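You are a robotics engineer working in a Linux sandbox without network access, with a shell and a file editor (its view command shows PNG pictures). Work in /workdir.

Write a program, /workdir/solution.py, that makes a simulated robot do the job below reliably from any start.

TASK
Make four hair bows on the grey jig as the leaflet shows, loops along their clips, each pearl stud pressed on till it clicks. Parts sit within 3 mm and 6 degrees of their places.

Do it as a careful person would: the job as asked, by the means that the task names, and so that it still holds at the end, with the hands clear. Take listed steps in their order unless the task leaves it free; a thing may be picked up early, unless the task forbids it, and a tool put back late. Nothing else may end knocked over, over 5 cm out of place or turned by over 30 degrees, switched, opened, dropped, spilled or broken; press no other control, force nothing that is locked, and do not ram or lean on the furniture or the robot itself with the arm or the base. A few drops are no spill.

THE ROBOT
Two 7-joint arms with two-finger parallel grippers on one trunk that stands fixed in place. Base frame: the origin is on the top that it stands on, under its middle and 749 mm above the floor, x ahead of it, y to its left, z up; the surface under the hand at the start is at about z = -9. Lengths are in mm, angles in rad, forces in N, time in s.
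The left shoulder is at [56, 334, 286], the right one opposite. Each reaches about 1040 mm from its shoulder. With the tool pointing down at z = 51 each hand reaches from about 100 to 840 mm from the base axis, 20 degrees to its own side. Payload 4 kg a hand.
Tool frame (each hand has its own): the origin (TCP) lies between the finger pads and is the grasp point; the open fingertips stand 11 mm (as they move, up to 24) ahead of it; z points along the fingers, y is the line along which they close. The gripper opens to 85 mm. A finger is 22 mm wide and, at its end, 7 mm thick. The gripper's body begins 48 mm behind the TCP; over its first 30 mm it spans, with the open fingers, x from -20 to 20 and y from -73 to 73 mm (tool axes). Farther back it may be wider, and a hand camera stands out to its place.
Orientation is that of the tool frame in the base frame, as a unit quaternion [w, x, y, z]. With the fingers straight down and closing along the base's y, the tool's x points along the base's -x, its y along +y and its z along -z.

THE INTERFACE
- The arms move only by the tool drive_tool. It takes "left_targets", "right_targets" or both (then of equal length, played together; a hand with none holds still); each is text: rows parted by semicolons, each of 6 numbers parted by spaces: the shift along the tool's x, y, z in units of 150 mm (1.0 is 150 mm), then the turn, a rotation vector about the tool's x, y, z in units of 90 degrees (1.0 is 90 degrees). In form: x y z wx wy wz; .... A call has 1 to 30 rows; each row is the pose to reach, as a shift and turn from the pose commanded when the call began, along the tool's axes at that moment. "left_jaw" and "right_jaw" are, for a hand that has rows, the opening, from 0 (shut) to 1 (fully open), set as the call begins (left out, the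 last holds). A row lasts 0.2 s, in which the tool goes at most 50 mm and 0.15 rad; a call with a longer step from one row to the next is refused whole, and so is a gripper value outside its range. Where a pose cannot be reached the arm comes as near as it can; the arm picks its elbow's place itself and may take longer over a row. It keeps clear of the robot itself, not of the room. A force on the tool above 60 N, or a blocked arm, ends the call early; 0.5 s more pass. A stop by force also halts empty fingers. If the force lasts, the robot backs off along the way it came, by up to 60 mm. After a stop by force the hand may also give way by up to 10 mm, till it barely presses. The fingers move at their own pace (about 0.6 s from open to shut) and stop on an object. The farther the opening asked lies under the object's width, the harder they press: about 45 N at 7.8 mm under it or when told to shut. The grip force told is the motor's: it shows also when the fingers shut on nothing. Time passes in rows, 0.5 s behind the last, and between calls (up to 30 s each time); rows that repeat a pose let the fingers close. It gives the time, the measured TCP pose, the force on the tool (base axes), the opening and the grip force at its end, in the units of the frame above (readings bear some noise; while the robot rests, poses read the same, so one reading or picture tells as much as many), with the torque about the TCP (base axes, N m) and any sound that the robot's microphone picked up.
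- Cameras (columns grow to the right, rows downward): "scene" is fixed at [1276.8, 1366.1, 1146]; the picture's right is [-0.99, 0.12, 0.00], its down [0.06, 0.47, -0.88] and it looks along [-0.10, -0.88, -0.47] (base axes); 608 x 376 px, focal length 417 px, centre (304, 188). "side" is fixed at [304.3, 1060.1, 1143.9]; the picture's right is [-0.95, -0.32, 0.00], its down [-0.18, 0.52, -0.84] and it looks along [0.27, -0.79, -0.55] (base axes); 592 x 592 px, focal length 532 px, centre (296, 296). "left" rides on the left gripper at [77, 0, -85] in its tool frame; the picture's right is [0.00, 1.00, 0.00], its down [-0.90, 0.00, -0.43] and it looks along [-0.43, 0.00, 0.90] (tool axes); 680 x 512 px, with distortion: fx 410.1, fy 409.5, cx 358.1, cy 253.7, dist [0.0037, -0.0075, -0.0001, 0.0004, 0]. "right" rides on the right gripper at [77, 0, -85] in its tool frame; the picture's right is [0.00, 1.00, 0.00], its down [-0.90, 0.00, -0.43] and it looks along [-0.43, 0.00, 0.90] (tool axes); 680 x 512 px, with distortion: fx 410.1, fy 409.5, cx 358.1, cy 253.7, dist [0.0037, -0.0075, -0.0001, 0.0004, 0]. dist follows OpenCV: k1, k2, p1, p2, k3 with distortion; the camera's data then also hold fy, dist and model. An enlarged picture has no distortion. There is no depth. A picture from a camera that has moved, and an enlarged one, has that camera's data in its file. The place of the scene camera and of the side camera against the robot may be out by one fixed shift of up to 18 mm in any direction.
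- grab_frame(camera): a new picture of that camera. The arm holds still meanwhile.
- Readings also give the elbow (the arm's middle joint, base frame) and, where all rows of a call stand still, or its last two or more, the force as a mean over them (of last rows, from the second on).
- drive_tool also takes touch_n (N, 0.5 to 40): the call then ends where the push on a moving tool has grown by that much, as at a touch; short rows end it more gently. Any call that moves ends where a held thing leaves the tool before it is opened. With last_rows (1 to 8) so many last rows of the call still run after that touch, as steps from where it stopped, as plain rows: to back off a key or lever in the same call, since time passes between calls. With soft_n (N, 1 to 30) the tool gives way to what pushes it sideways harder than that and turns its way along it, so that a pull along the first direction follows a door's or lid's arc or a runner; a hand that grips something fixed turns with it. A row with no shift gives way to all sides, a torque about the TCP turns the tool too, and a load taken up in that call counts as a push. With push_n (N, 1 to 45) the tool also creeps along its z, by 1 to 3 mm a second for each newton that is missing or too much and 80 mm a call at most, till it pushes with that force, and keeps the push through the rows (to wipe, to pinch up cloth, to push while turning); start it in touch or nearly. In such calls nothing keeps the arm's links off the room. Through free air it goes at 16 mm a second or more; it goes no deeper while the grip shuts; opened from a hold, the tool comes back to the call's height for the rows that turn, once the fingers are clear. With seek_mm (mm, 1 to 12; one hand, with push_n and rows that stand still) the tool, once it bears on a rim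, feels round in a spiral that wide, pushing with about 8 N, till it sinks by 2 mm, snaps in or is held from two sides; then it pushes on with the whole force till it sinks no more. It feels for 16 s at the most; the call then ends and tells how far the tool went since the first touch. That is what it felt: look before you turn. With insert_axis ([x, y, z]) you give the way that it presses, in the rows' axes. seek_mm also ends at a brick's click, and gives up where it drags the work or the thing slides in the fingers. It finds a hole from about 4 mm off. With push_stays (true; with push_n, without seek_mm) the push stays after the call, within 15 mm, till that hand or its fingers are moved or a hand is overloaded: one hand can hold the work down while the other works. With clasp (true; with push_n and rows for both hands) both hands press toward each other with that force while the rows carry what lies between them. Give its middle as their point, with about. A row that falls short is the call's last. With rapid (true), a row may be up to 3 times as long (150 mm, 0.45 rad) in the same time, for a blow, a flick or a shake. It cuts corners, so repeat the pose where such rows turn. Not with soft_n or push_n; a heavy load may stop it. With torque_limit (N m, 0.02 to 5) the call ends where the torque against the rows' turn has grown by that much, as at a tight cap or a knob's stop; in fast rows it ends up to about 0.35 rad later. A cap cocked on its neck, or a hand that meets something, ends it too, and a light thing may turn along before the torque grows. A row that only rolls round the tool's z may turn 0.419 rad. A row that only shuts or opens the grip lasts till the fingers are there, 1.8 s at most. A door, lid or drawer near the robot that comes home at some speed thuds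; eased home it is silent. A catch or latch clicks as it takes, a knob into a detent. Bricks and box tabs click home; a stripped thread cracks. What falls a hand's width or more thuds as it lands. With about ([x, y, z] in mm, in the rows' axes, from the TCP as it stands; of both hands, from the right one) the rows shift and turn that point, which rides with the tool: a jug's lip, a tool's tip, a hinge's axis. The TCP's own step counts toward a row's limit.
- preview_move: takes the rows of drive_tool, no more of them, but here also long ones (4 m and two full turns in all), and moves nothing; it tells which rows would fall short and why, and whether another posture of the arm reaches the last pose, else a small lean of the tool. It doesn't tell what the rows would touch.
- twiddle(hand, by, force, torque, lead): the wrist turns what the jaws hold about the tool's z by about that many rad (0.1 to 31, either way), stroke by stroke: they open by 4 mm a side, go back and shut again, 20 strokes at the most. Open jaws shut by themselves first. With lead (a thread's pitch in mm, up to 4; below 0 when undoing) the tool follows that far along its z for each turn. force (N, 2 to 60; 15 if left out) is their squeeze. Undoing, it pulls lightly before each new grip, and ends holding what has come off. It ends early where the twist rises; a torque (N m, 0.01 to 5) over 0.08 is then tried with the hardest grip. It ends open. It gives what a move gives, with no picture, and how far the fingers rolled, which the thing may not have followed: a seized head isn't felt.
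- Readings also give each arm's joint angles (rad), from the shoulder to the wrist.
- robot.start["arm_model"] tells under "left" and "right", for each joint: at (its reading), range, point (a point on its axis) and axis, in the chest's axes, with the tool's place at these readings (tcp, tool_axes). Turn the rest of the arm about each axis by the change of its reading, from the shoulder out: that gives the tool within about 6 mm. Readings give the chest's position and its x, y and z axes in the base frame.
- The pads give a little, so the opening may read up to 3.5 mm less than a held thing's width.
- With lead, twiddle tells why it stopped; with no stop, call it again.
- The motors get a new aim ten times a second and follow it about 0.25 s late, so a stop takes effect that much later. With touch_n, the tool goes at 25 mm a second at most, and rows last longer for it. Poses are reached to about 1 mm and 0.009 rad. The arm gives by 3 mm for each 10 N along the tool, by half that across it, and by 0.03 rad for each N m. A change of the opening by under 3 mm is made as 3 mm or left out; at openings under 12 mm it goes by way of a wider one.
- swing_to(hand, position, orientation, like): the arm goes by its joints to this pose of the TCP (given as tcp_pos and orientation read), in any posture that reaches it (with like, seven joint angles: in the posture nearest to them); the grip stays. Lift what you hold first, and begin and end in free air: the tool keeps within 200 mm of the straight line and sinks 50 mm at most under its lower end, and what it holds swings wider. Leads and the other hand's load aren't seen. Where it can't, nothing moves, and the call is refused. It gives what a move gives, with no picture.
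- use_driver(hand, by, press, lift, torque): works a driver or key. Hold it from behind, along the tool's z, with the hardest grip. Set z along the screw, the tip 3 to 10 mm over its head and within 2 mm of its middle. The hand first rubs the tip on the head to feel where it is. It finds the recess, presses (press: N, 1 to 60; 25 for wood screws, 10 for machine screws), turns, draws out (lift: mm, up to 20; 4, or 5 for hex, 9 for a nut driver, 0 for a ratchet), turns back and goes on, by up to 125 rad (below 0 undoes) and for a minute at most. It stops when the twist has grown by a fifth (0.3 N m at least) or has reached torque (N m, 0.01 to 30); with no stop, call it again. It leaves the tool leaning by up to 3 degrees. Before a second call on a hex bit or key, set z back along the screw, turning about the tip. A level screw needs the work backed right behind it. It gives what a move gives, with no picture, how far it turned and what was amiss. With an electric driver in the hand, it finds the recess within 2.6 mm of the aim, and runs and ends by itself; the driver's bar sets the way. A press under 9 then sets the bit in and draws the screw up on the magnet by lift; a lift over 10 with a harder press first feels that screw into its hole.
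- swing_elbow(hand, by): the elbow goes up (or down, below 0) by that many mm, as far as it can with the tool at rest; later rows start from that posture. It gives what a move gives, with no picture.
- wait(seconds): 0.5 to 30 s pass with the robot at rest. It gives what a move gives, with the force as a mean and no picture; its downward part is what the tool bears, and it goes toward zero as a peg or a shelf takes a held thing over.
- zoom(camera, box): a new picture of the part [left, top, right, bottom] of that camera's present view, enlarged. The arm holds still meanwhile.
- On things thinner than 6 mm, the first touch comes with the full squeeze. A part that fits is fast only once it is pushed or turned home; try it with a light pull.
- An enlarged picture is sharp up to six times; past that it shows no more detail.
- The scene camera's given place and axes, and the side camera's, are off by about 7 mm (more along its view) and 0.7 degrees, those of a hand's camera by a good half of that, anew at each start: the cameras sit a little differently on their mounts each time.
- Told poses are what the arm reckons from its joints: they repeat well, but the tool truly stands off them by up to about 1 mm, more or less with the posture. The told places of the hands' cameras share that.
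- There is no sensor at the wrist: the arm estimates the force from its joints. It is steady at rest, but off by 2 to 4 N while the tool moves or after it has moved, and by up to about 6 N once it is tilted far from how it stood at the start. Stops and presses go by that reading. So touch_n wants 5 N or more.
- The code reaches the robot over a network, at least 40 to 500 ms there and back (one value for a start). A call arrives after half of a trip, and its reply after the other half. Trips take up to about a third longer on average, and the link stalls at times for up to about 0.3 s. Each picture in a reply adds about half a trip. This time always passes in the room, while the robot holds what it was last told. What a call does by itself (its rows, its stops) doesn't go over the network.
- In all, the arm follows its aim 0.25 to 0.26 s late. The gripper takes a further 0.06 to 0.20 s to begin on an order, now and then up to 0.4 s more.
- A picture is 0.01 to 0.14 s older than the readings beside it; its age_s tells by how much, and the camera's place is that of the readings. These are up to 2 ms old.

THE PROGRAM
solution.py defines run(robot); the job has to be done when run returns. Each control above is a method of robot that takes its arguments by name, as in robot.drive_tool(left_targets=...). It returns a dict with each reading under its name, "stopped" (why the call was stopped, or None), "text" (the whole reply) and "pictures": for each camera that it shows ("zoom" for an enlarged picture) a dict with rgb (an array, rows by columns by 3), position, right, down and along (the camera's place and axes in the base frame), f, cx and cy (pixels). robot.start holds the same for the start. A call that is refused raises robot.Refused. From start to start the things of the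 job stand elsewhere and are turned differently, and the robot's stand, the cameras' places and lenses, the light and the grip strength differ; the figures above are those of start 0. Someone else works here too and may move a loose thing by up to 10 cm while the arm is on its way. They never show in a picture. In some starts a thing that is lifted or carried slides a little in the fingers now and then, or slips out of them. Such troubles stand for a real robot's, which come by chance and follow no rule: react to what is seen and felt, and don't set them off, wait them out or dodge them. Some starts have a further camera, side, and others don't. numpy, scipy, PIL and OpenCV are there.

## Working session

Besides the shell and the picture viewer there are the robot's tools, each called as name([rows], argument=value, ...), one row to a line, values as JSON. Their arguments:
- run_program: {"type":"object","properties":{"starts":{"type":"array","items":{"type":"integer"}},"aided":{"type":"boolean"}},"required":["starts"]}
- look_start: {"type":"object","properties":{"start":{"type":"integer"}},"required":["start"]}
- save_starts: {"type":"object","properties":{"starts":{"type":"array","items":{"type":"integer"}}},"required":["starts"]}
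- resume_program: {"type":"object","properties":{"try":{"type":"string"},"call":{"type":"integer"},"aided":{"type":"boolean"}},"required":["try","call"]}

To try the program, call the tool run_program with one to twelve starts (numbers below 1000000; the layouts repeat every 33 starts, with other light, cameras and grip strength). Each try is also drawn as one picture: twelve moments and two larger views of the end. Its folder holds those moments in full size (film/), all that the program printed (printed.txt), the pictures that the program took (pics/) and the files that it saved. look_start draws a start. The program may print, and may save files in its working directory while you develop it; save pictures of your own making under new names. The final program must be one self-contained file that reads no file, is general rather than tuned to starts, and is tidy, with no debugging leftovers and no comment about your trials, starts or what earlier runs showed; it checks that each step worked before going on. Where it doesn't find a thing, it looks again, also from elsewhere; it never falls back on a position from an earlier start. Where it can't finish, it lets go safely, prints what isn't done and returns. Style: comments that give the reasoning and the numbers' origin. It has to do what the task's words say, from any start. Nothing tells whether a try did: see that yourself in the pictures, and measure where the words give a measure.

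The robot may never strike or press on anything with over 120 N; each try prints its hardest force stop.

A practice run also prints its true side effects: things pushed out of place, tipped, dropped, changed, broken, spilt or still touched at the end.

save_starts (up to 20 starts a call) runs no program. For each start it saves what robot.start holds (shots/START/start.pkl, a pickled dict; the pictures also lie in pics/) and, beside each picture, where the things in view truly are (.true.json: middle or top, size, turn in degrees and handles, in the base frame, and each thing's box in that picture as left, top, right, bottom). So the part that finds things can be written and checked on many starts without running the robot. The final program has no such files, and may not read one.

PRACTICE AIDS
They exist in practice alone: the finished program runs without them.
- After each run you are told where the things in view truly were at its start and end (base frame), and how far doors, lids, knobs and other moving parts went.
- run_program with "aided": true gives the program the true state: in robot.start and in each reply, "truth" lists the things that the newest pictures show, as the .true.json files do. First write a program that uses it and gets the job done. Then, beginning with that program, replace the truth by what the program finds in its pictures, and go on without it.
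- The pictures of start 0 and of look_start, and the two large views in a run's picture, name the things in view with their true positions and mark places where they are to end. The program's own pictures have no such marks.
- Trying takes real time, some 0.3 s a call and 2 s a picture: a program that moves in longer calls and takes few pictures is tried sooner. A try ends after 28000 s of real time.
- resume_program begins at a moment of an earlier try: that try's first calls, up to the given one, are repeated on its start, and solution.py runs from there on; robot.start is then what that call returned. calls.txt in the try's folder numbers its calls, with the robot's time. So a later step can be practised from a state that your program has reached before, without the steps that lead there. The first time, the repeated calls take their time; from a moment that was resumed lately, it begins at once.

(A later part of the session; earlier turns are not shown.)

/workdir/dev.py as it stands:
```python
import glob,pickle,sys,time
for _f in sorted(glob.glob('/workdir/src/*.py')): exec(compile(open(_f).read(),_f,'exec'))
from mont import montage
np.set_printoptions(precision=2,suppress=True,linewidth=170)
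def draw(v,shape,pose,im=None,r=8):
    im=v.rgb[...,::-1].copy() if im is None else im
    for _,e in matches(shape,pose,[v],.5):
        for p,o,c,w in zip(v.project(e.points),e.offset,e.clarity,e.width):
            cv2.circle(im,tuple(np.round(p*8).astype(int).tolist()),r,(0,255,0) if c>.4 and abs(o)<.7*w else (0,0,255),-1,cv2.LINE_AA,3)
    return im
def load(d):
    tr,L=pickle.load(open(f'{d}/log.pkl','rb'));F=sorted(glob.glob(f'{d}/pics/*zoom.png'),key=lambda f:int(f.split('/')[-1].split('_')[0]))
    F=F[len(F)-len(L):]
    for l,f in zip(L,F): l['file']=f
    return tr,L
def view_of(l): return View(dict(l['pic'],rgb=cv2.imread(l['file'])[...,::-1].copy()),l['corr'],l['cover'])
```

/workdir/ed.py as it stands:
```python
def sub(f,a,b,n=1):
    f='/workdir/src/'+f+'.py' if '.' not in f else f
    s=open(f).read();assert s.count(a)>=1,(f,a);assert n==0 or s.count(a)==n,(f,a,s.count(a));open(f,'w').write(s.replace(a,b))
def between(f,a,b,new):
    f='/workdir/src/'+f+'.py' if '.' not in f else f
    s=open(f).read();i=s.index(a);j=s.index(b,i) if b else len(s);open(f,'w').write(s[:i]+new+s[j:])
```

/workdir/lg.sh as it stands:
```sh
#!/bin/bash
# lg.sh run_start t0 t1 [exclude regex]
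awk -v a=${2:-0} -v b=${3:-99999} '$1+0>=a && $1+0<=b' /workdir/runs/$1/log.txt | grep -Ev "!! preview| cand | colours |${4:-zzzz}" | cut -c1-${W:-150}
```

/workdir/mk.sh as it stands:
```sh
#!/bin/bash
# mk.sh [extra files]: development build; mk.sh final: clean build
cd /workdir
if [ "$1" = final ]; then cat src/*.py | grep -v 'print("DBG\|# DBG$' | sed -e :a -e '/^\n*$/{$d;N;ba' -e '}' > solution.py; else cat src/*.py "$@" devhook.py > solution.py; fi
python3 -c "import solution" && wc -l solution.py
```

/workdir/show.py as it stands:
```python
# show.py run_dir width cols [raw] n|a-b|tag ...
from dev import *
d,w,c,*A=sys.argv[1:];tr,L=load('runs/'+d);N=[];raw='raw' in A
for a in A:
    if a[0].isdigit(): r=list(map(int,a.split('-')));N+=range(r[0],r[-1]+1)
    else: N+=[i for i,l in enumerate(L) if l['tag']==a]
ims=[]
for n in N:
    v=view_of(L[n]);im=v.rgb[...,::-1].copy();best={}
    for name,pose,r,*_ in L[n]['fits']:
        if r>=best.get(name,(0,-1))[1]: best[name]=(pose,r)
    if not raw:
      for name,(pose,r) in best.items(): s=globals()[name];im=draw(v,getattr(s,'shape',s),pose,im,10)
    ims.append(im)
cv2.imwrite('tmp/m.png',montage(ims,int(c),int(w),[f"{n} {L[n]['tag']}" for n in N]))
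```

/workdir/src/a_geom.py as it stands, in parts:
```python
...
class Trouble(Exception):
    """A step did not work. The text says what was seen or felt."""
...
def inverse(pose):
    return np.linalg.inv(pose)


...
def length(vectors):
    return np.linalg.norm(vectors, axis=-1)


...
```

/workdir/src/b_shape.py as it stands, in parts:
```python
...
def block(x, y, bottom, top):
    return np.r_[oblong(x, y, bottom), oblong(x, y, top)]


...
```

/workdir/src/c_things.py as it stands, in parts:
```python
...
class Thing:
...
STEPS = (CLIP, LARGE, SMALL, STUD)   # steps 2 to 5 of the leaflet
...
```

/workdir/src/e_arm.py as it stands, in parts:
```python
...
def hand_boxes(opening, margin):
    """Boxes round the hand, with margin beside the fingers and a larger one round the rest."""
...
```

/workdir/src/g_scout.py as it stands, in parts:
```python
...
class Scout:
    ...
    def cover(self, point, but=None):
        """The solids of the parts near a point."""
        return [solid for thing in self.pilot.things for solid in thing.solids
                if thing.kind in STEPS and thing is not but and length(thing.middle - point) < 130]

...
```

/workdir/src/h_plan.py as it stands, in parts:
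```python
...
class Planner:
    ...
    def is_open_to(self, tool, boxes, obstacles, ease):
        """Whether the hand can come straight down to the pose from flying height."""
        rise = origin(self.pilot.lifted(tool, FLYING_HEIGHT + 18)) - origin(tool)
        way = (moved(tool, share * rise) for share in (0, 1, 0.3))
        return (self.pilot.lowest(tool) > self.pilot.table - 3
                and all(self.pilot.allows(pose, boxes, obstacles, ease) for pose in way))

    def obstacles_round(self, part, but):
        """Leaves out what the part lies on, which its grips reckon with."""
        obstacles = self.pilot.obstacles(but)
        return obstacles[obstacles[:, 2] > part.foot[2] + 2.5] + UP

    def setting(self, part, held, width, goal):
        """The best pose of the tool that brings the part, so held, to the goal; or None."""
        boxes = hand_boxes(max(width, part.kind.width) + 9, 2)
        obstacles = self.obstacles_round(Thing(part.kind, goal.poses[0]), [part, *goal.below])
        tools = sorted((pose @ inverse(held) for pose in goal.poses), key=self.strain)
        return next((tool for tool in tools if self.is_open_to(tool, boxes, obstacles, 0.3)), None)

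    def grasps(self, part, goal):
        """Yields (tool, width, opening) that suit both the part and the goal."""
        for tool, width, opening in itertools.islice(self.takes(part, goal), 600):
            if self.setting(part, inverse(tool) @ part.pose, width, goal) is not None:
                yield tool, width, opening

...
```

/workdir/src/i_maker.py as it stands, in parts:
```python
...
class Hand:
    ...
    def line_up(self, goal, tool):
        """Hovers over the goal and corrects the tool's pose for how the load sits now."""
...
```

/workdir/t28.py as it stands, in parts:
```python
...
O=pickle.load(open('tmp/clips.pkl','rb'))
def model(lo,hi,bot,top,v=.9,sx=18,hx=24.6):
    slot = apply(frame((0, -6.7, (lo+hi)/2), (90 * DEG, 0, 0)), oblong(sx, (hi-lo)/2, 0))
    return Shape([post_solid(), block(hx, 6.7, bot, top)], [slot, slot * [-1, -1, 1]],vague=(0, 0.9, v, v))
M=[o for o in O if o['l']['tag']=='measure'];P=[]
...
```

```bash
cd /workdir; W=170 ./lg.sh 031_start102 0 9999 "swing|conf (small|large|stud)|new (small|large|stud)|spot|misfit|site|above|down" | head -90
```

```text
 856.3 #9 cal [0.67 0.65 0.61 0.67 0.71 0.69 0.65 0.69] [469.03 -62.37   8.6 ] [-2.38 -2.98 -3.01]
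 867.0 #10 read 0.948918016906541 [ 0.12  0.68 -3.26]
 867.0 #10 dots 0.1373503205807533 4.449873877985281
 867.0 #10 leaflet {'large loop': [[78.0, 48.5, 83.0], [120.0, 36.0, 28.5], [146.0, 58.0, 77.0], [47.0, 62.5, 103.0]], 'small loop': [[48.0, 95.5, 50.0], [153.0, 123.5, 2
 886.8 #16 conf clip [ 382. -160.    2.] [8.91 0.42] T[0.6 0.5 1.8] yaw 0.3 tilt 90
 929.4 #42 conf clip [-19.  37.  31.] [17.79  0.25] T?
 929.4 #43 conf clip [-10.  36.  43.] [29.81  0.28] T?
 981.0 #57 conf clip [ 780. -273.   21.] [7.7  0.74] T[-0.3  0.2  0.2] yaw -0.0 tilt 0
 981.0 #57 new clip [ 780. -273.   21.]
1003.7 #65 conf clip [ 682. -336.   23.] [9.32 0.37] T[-1.3 -0.2  1.8] yaw -0.0 tilt 0
1013.9 #68 conf clip [ 828. -241.   21.] [7.59 0.64] T[-0.7 -0.2  0.1] yaw -0.0 tilt 0
1013.9 #68 new clip [ 828. -241.   21.]
1093.8 #79 conf clip [290. 463.  61.] [47.65  0.11] T?
1093.8 #79 ==== clip 0
1134.4 #87 conf clip [ 381. -160.    1.] [9.27 0.41] T[0.4 0.8 1.2] yaw -0.0 tilt 90
1134.4 #88 conf clip [ 398. -139.   43.] [33.63  0.4 ] T?
1134.4 #89 conf clip [ 384. -160.    4.] [11.58  0.42] T[3.4 1.2 3.5] yaw -0.6 tilt 90
1134.4 #90 conf clip [ 381. -160.    1.] [8.72 0.4 ] T[0.3 0.6 0.7] yaw -0.0 tilt 90
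1134.4 #90 new clip [ 384. -160.    4.]
1134.4 #90 new clip [ 398. -139.   43.]
1166.2 #94 measure clip 4 [ 383.94 -139.64    5.15] [12.55 89.83  0.4 ] T[1.5 0.5 5.2] yaw -2.0 tilt 90
1166.2 #94 The clip for bow 1: it isn't where it was seen
1176.9 #96 ==== clip 0
1432.4 #107 conf clip [ 682. -336.   22.] [8.84 0.56] T[-0.9 -0.1  1.3] yaw -0.1 tilt 0
1432.4 #107 new clip [ 682. -336.   22.]
1455.2 #111 measure clip 4 [ 381.99 -139.63   -0.45] [ 6.95 89.13  0.6 ] T[ 0.4  0.5 -0.1] yaw 0.4 tilt 90
1455.2 #111 flat 0.57 T[ 0.4  0.8 -0.7] yaw 0.2 tilt 90
1455.2 #111 stopover [589.68  48.52  -0.7 ] [-0.03 -1.    0.  ] 0.0 True
1465.8 #111 grasp [ 405.45 -146.19   19.3 ] 178 [-1.4   2.65] 21.05041158770458 [-22.72  -6.66  20.88]
1476.2 #112 shut 12.3 25.2 [-22.76  -7.2   20.5 ]
1490.5 #112 ==== clip 0
1526.5 #116 measure clip 4 [589.83  48.4   -0.12] [ 7.27 87.8   0.73] T[0.1 0.5 0.7] yaw -0.1 tilt 90
1526.5 #116 flat 0.68 T[-0.1  0.8 -0.7] yaw -0.3 tilt 90
1540.8 #116 grasp [588.     4.49  17.59] -92 [53.96 -2.12] 12.5 [11.22  0.   46.56]
1549.7 #117 shut 4.5 56.8 [10.62  0.43 46.32]
1549.7 #117 The clip for bow 1: there is no room for the hand at its place
1578.6 #120 jig [-0.02 -0.24  0.04 -0.    0.    0.  ]
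1578.6 #120 jig [-0.02 -0.23  0.03 -0.    0.    0.  ]
1578.6 #120 jig [-0.01 -0.22  0.04 -0.    0.    0.  ]
1578.6 #120 jig [-0.01 -0.23  0.05 -0.    0.    0.  ]
1578.6 #120 ==== clip 0
1602.8 #124 measure clip 4 [ 681.97 -336.83    2.56] [9.96 2.56 0.56] T[-0.3 -0.2  2.4] yaw 0.3 tilt 0
1602.8 #124 flat 0.62 T[-0.4 -0.2  0.5] yaw 0.3 tilt 0
1613.8 #124 grasp [ 682.55 -336.22   40.84] -174 [-0.  0.] 13.5 [-0.    0.   40.23]
1621.4 #125 shut 4.5 56.5 [-0.09  0.7  39.7 ]
1630.5 #128 load [0.   0.1  1.19 0.01 0.   1.42] 0.74 4.5 T[-0.1  0.4  1.1] yaw -0.5 tilt 0
1644.7 #130 measure clip 2 [401.41 -47.45   8.69] [16.09  0.76  0.85] T[-0.4  0.4  0.6] yaw -0.4 tilt 0
1644.7 #130 flat 0.79 T[-0.4  0.5  0.5] yaw -0.4 tilt 0
1644.7 #130 ==== clip 1
1652.1 #132 measure clip 2 [ 780.2  -273.14    1.08] [8.48 0.42 0.76] T[ 0.1 -0.   1. ] yaw 0.3 tilt 0
1652.1 #132 flat 0.72 T[-0.1 -0.1  0.5] yaw 0.5 tilt 0
1657.2 #132 grasp [ 778.85 -273.13   42.03] -177 [ 0.27 -5.99] 13.5 [-3.24  0.   41.31]
1664.8 #133 shut 4.5 56.6 [-3.21 -0.61 41.19]
1674.4 #136 load [-0.06 -0.02  0.5  -0.16  0.02  1.49] 0.84 4.5 T[ 0.3 -0.1 -0.5] yaw 0.3 tilt 0
1684.7 #138 measure clip 2 [454.42   6.14   8.63] [16.02  0.6   0.87] T[-0.4  0.1  0.5] yaw -0.7 tilt 0
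1684.7 #138 flat 0.88 T[-0.2  0.   0.5] yaw -0.6 tilt 0
1684.7 #138 ==== clip 2
1693.0 #140 measure clip 2 [ 828.48 -241.92    1.13] [8.52 0.54 0.68] T[-0.5 -0.7  1. ] yaw 2.4 tilt 0
1693.0 #140 flat 0.67 T[-0.3 -0.6  0.5] yaw 1.6 tilt 0
1700.5 #140 grasp [ 821.81 -241.74   47.  ] -178 [  0.33 -12.  ] 13.5 [-2.95 -0.   46.81]
1707.5 #141 shut 4.5 57.2 [-3.35  0.08 46.1 ]
1716.6 #144 load [-0.1   0.01  0.45 -0.47  0.01  2.23] 0.78 4.5 T[-0.  -0.   0.1] yaw -0.4 tilt 0
1726.2 #146 measure clip 2 [536.88 -76.51   8.22] [15.62  0.92  0.85] T[-0.8 -0.6  0.1] yaw -1.1 tilt 0
1726.2 #146 ==== clip 3
1745.2 #150 measure clip 4 [589.82  48.16  -0.57] [ 6.83 86.6   0.68] T[ 0.1 -0.7  0.7] yaw -0.1 tilt 90
1745.2 #150 flat 0.59 T[-0.  -0.3 -0.7] yaw -0.0 tilt 90
1745.2 #150 stopover [589.02  27.4   -7.36] [0. 0. 1.] 0 False
1778.9 #150 grasp [588.2    6.32  18.88] -92 [47.97 -1.68] 13.5 [13.74  0.   44.52]
1789.5 #151 shut 4.5 56.4 [13.03 -0.25 44.69]
1798.7 #152 load [ 0.29  0.    0.32 -0.3  -0.03 -0.33] 0.86 4.5 T[-0.5  0.3  1.3] yaw 0.5 tilt 0
1809.1 #152 ==== clip 3
1820.5 #154 measure clip 2 [588.94  27.64  -8.6 ] [-1.2   0.15  0.77] T[-0.1 -0.3 -0.7] yaw 0.1 tilt 0
1820.5 #154 flat 0.81 T[ 0.2 -0.3  0.5] yaw 0.7 tilt 0
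1826.9 #154 grasp [589.19  27.73  32.84] -149 [0. 0.] 13.5 [ 0.   -0.   40.23]
1835.1 #155 shut 4.5 56.8 [ 0.3  -0.06 39.9 ]
1848.7 #158 load [ 0.   -0.01  0.15 -0.    0.    0.09] 0.82 4.5 T[-0.2  0.1  0.1] yaw 0.8 tilt 0
1859.6 #160 measure clip 2 [ 482.9  -130.46    8.32] [15.72  1.24  0.91] T[-0.  -0.   0.2] yaw 0.3 tilt 0
1864.5 #161 Not done: all from the large loop for bow 1 on; all from the large loop for bow 2 on; all from the large loop for bow 3 on; all from the large loop for bow 4 
1864.5 #161 cpu 623.5543241070001
```

```bash
cd /workdir && python3 show.py 031_start102 480 4 121-124 108-111 91-94
```

```text
(no output)
```

View /workdir/tmp/m.png

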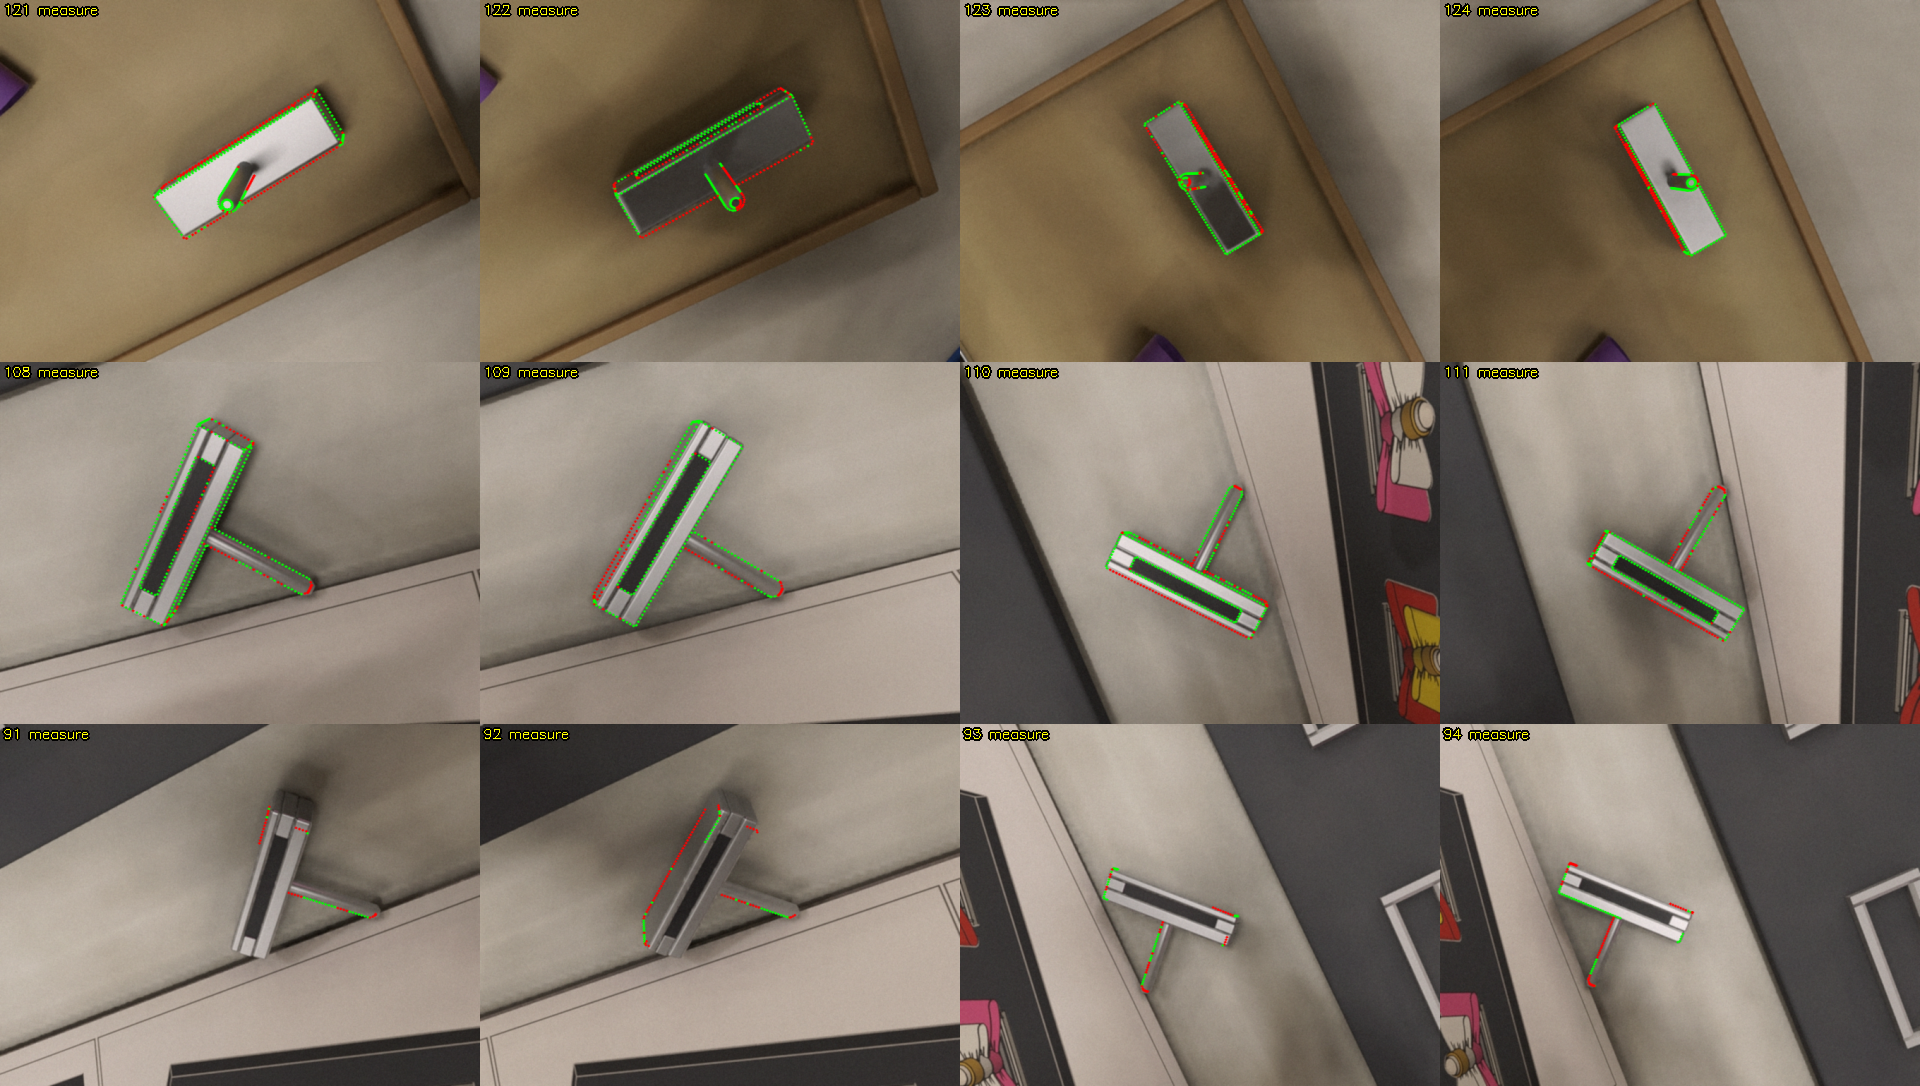

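```bash
cd /workdir && python3 - <<'EOF'
from ed import *
sub('g_scout','''        """The solids of the parts near a point."""
        return [solid for thing in self.pilot.things for solid in thing.solids
                if thing.kind in STEPS and thing is not but and length(thing.middle - point) < 130]''','''        """The solids of the mounted parts near a point."""
        return [solid for thing in self.pilot.things for solid in thing.solids
                if thing.mounted and thing is not but and length(thing.middle - point) < 130]''')
sub('t28.py','hx=24.6):','hx=24.6,hy=6.7):')
sub('t28.py','block(hx, 6.7,','block(hx, hy,')
EOF
timeout 550 python3 t28.py "[(3.25,7.95,.8,12.5),(3.25,7.95,.8,12.5,.9,18,24.5,6.5),(3.25,7.95,.8,12.7,.9,18,24.4,6.35),(3.25,7.95,1.1,12.7,.9,18,24.5,6.5)]"
```

```text
(3.25, 7.95, 0.8, 12.5)
   L 49 [0.5  0.52 0.61 0.73 0.89] bias [ 0.04 -0.3  -0.63] mad [0.34 0.69 0.69 1.6 ]
   U 71 [0.42 0.7  0.78 0.84 0.92] bias [ 0.05 -0.09 -0.34] mad [0.34 0.4  0.35 0.86]
   F 12 [0.5  0.51 0.52 0.53 0.55] bias [0. 0. 0.] mad [0.   0.   0.   1.28]
(3.25, 7.95, 0.8, 12.5, 0.9, 18, 24.5, 6.5)
   L 49 [0.5  0.54 0.61 0.7  0.88] bias [-0.01 -0.25 -0.61] mad [0.32 0.61 0.66 1.91]
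   U 71 [0.41 0.62 0.78 0.85 0.95] bias [ 0.06 -0.1  -0.3 ] mad [0.37 0.42 0.43 0.74]
   F 12 [0.51 0.51 0.52 0.53 0.55] bias [0. 0. 0.] mad [0.   0.   0.   1.14]
(3.25, 7.95, 0.8, 12.7, 0.9, 18, 24.4, 6.35)
   L 49 [0.5  0.53 0.61 0.71 0.87] bias [ 0.03 -0.19 -0.66] mad [0.35 0.58 0.69 2.13]
   U 71 [0.41 0.59 0.78 0.87 0.98] bias [ 0.1  -0.13 -0.18] mad [0.36 0.49 0.43 0.75]
   F 12 [0.49 0.51 0.52 0.53 0.55] bias [0. 0. 0.] mad [0.   0.   0.   1.08]
(3.25, 7.95, 1.1, 12.7, 0.9, 18, 24.5, 6.5)
   L 49 [0.5  0.54 0.61 0.72 0.87] bias [ 0.02 -0.29 -0.71] mad [0.31 0.66 0.78 2.04]
   U 71 [0.41 0.61 0.78 0.85 0.95] bias [ 0.06 -0.1  -0.33] mad [0.35 0.42 0.49 0.78]
   F 12 [0.49 0.51 0.52 0.53 0.55] bias [0. 0. 0.] mad [0.   0.   0.   1.16]
```

```bash
cd /workdir && python3 - <<'EOF'
from ed import *
between('h_plan','    def setting(self','    def grasps(','''    def setting(self, part, held, width, goal, tight=False):
        """The best pose of the tool that brings the part, so held, to the goal; or None."""
        margin, ease = (0.5, 0.2) if tight else (2, 0.3)
        boxes = hand_boxes(max(width, part.kind.width) + 9, margin)
        obstacles = self.obstacles_round(Thing(part.kind, goal.poses[0]), [part, *goal.below])
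        tools = sorted((pose @ inverse(held) for pose in goal.poses), key=self.strain)
        return next((tool for tool in tools if self.is_open_to(tool, boxes, obstacles, ease)), None)

''')
between('i_maker','    def setting(self','    def line_up(','''    def setting(self, goal):
        """The tool's pose that would set the load at the goal. It never sits quite as was planned."""
        for tight in (False, True):
            tool = self.planner.setting(self.pilot.load, self.pilot.load.pose, self.arm.opening, goal, tight)
            if tool is not None:
                return tool
        raise Trouble("there is no room for the hand at its place")

''')
EOF
echo "LIMIT=4000" > lim.py; ./mk.sh lim.py
```

```text
2038 solution.py
```

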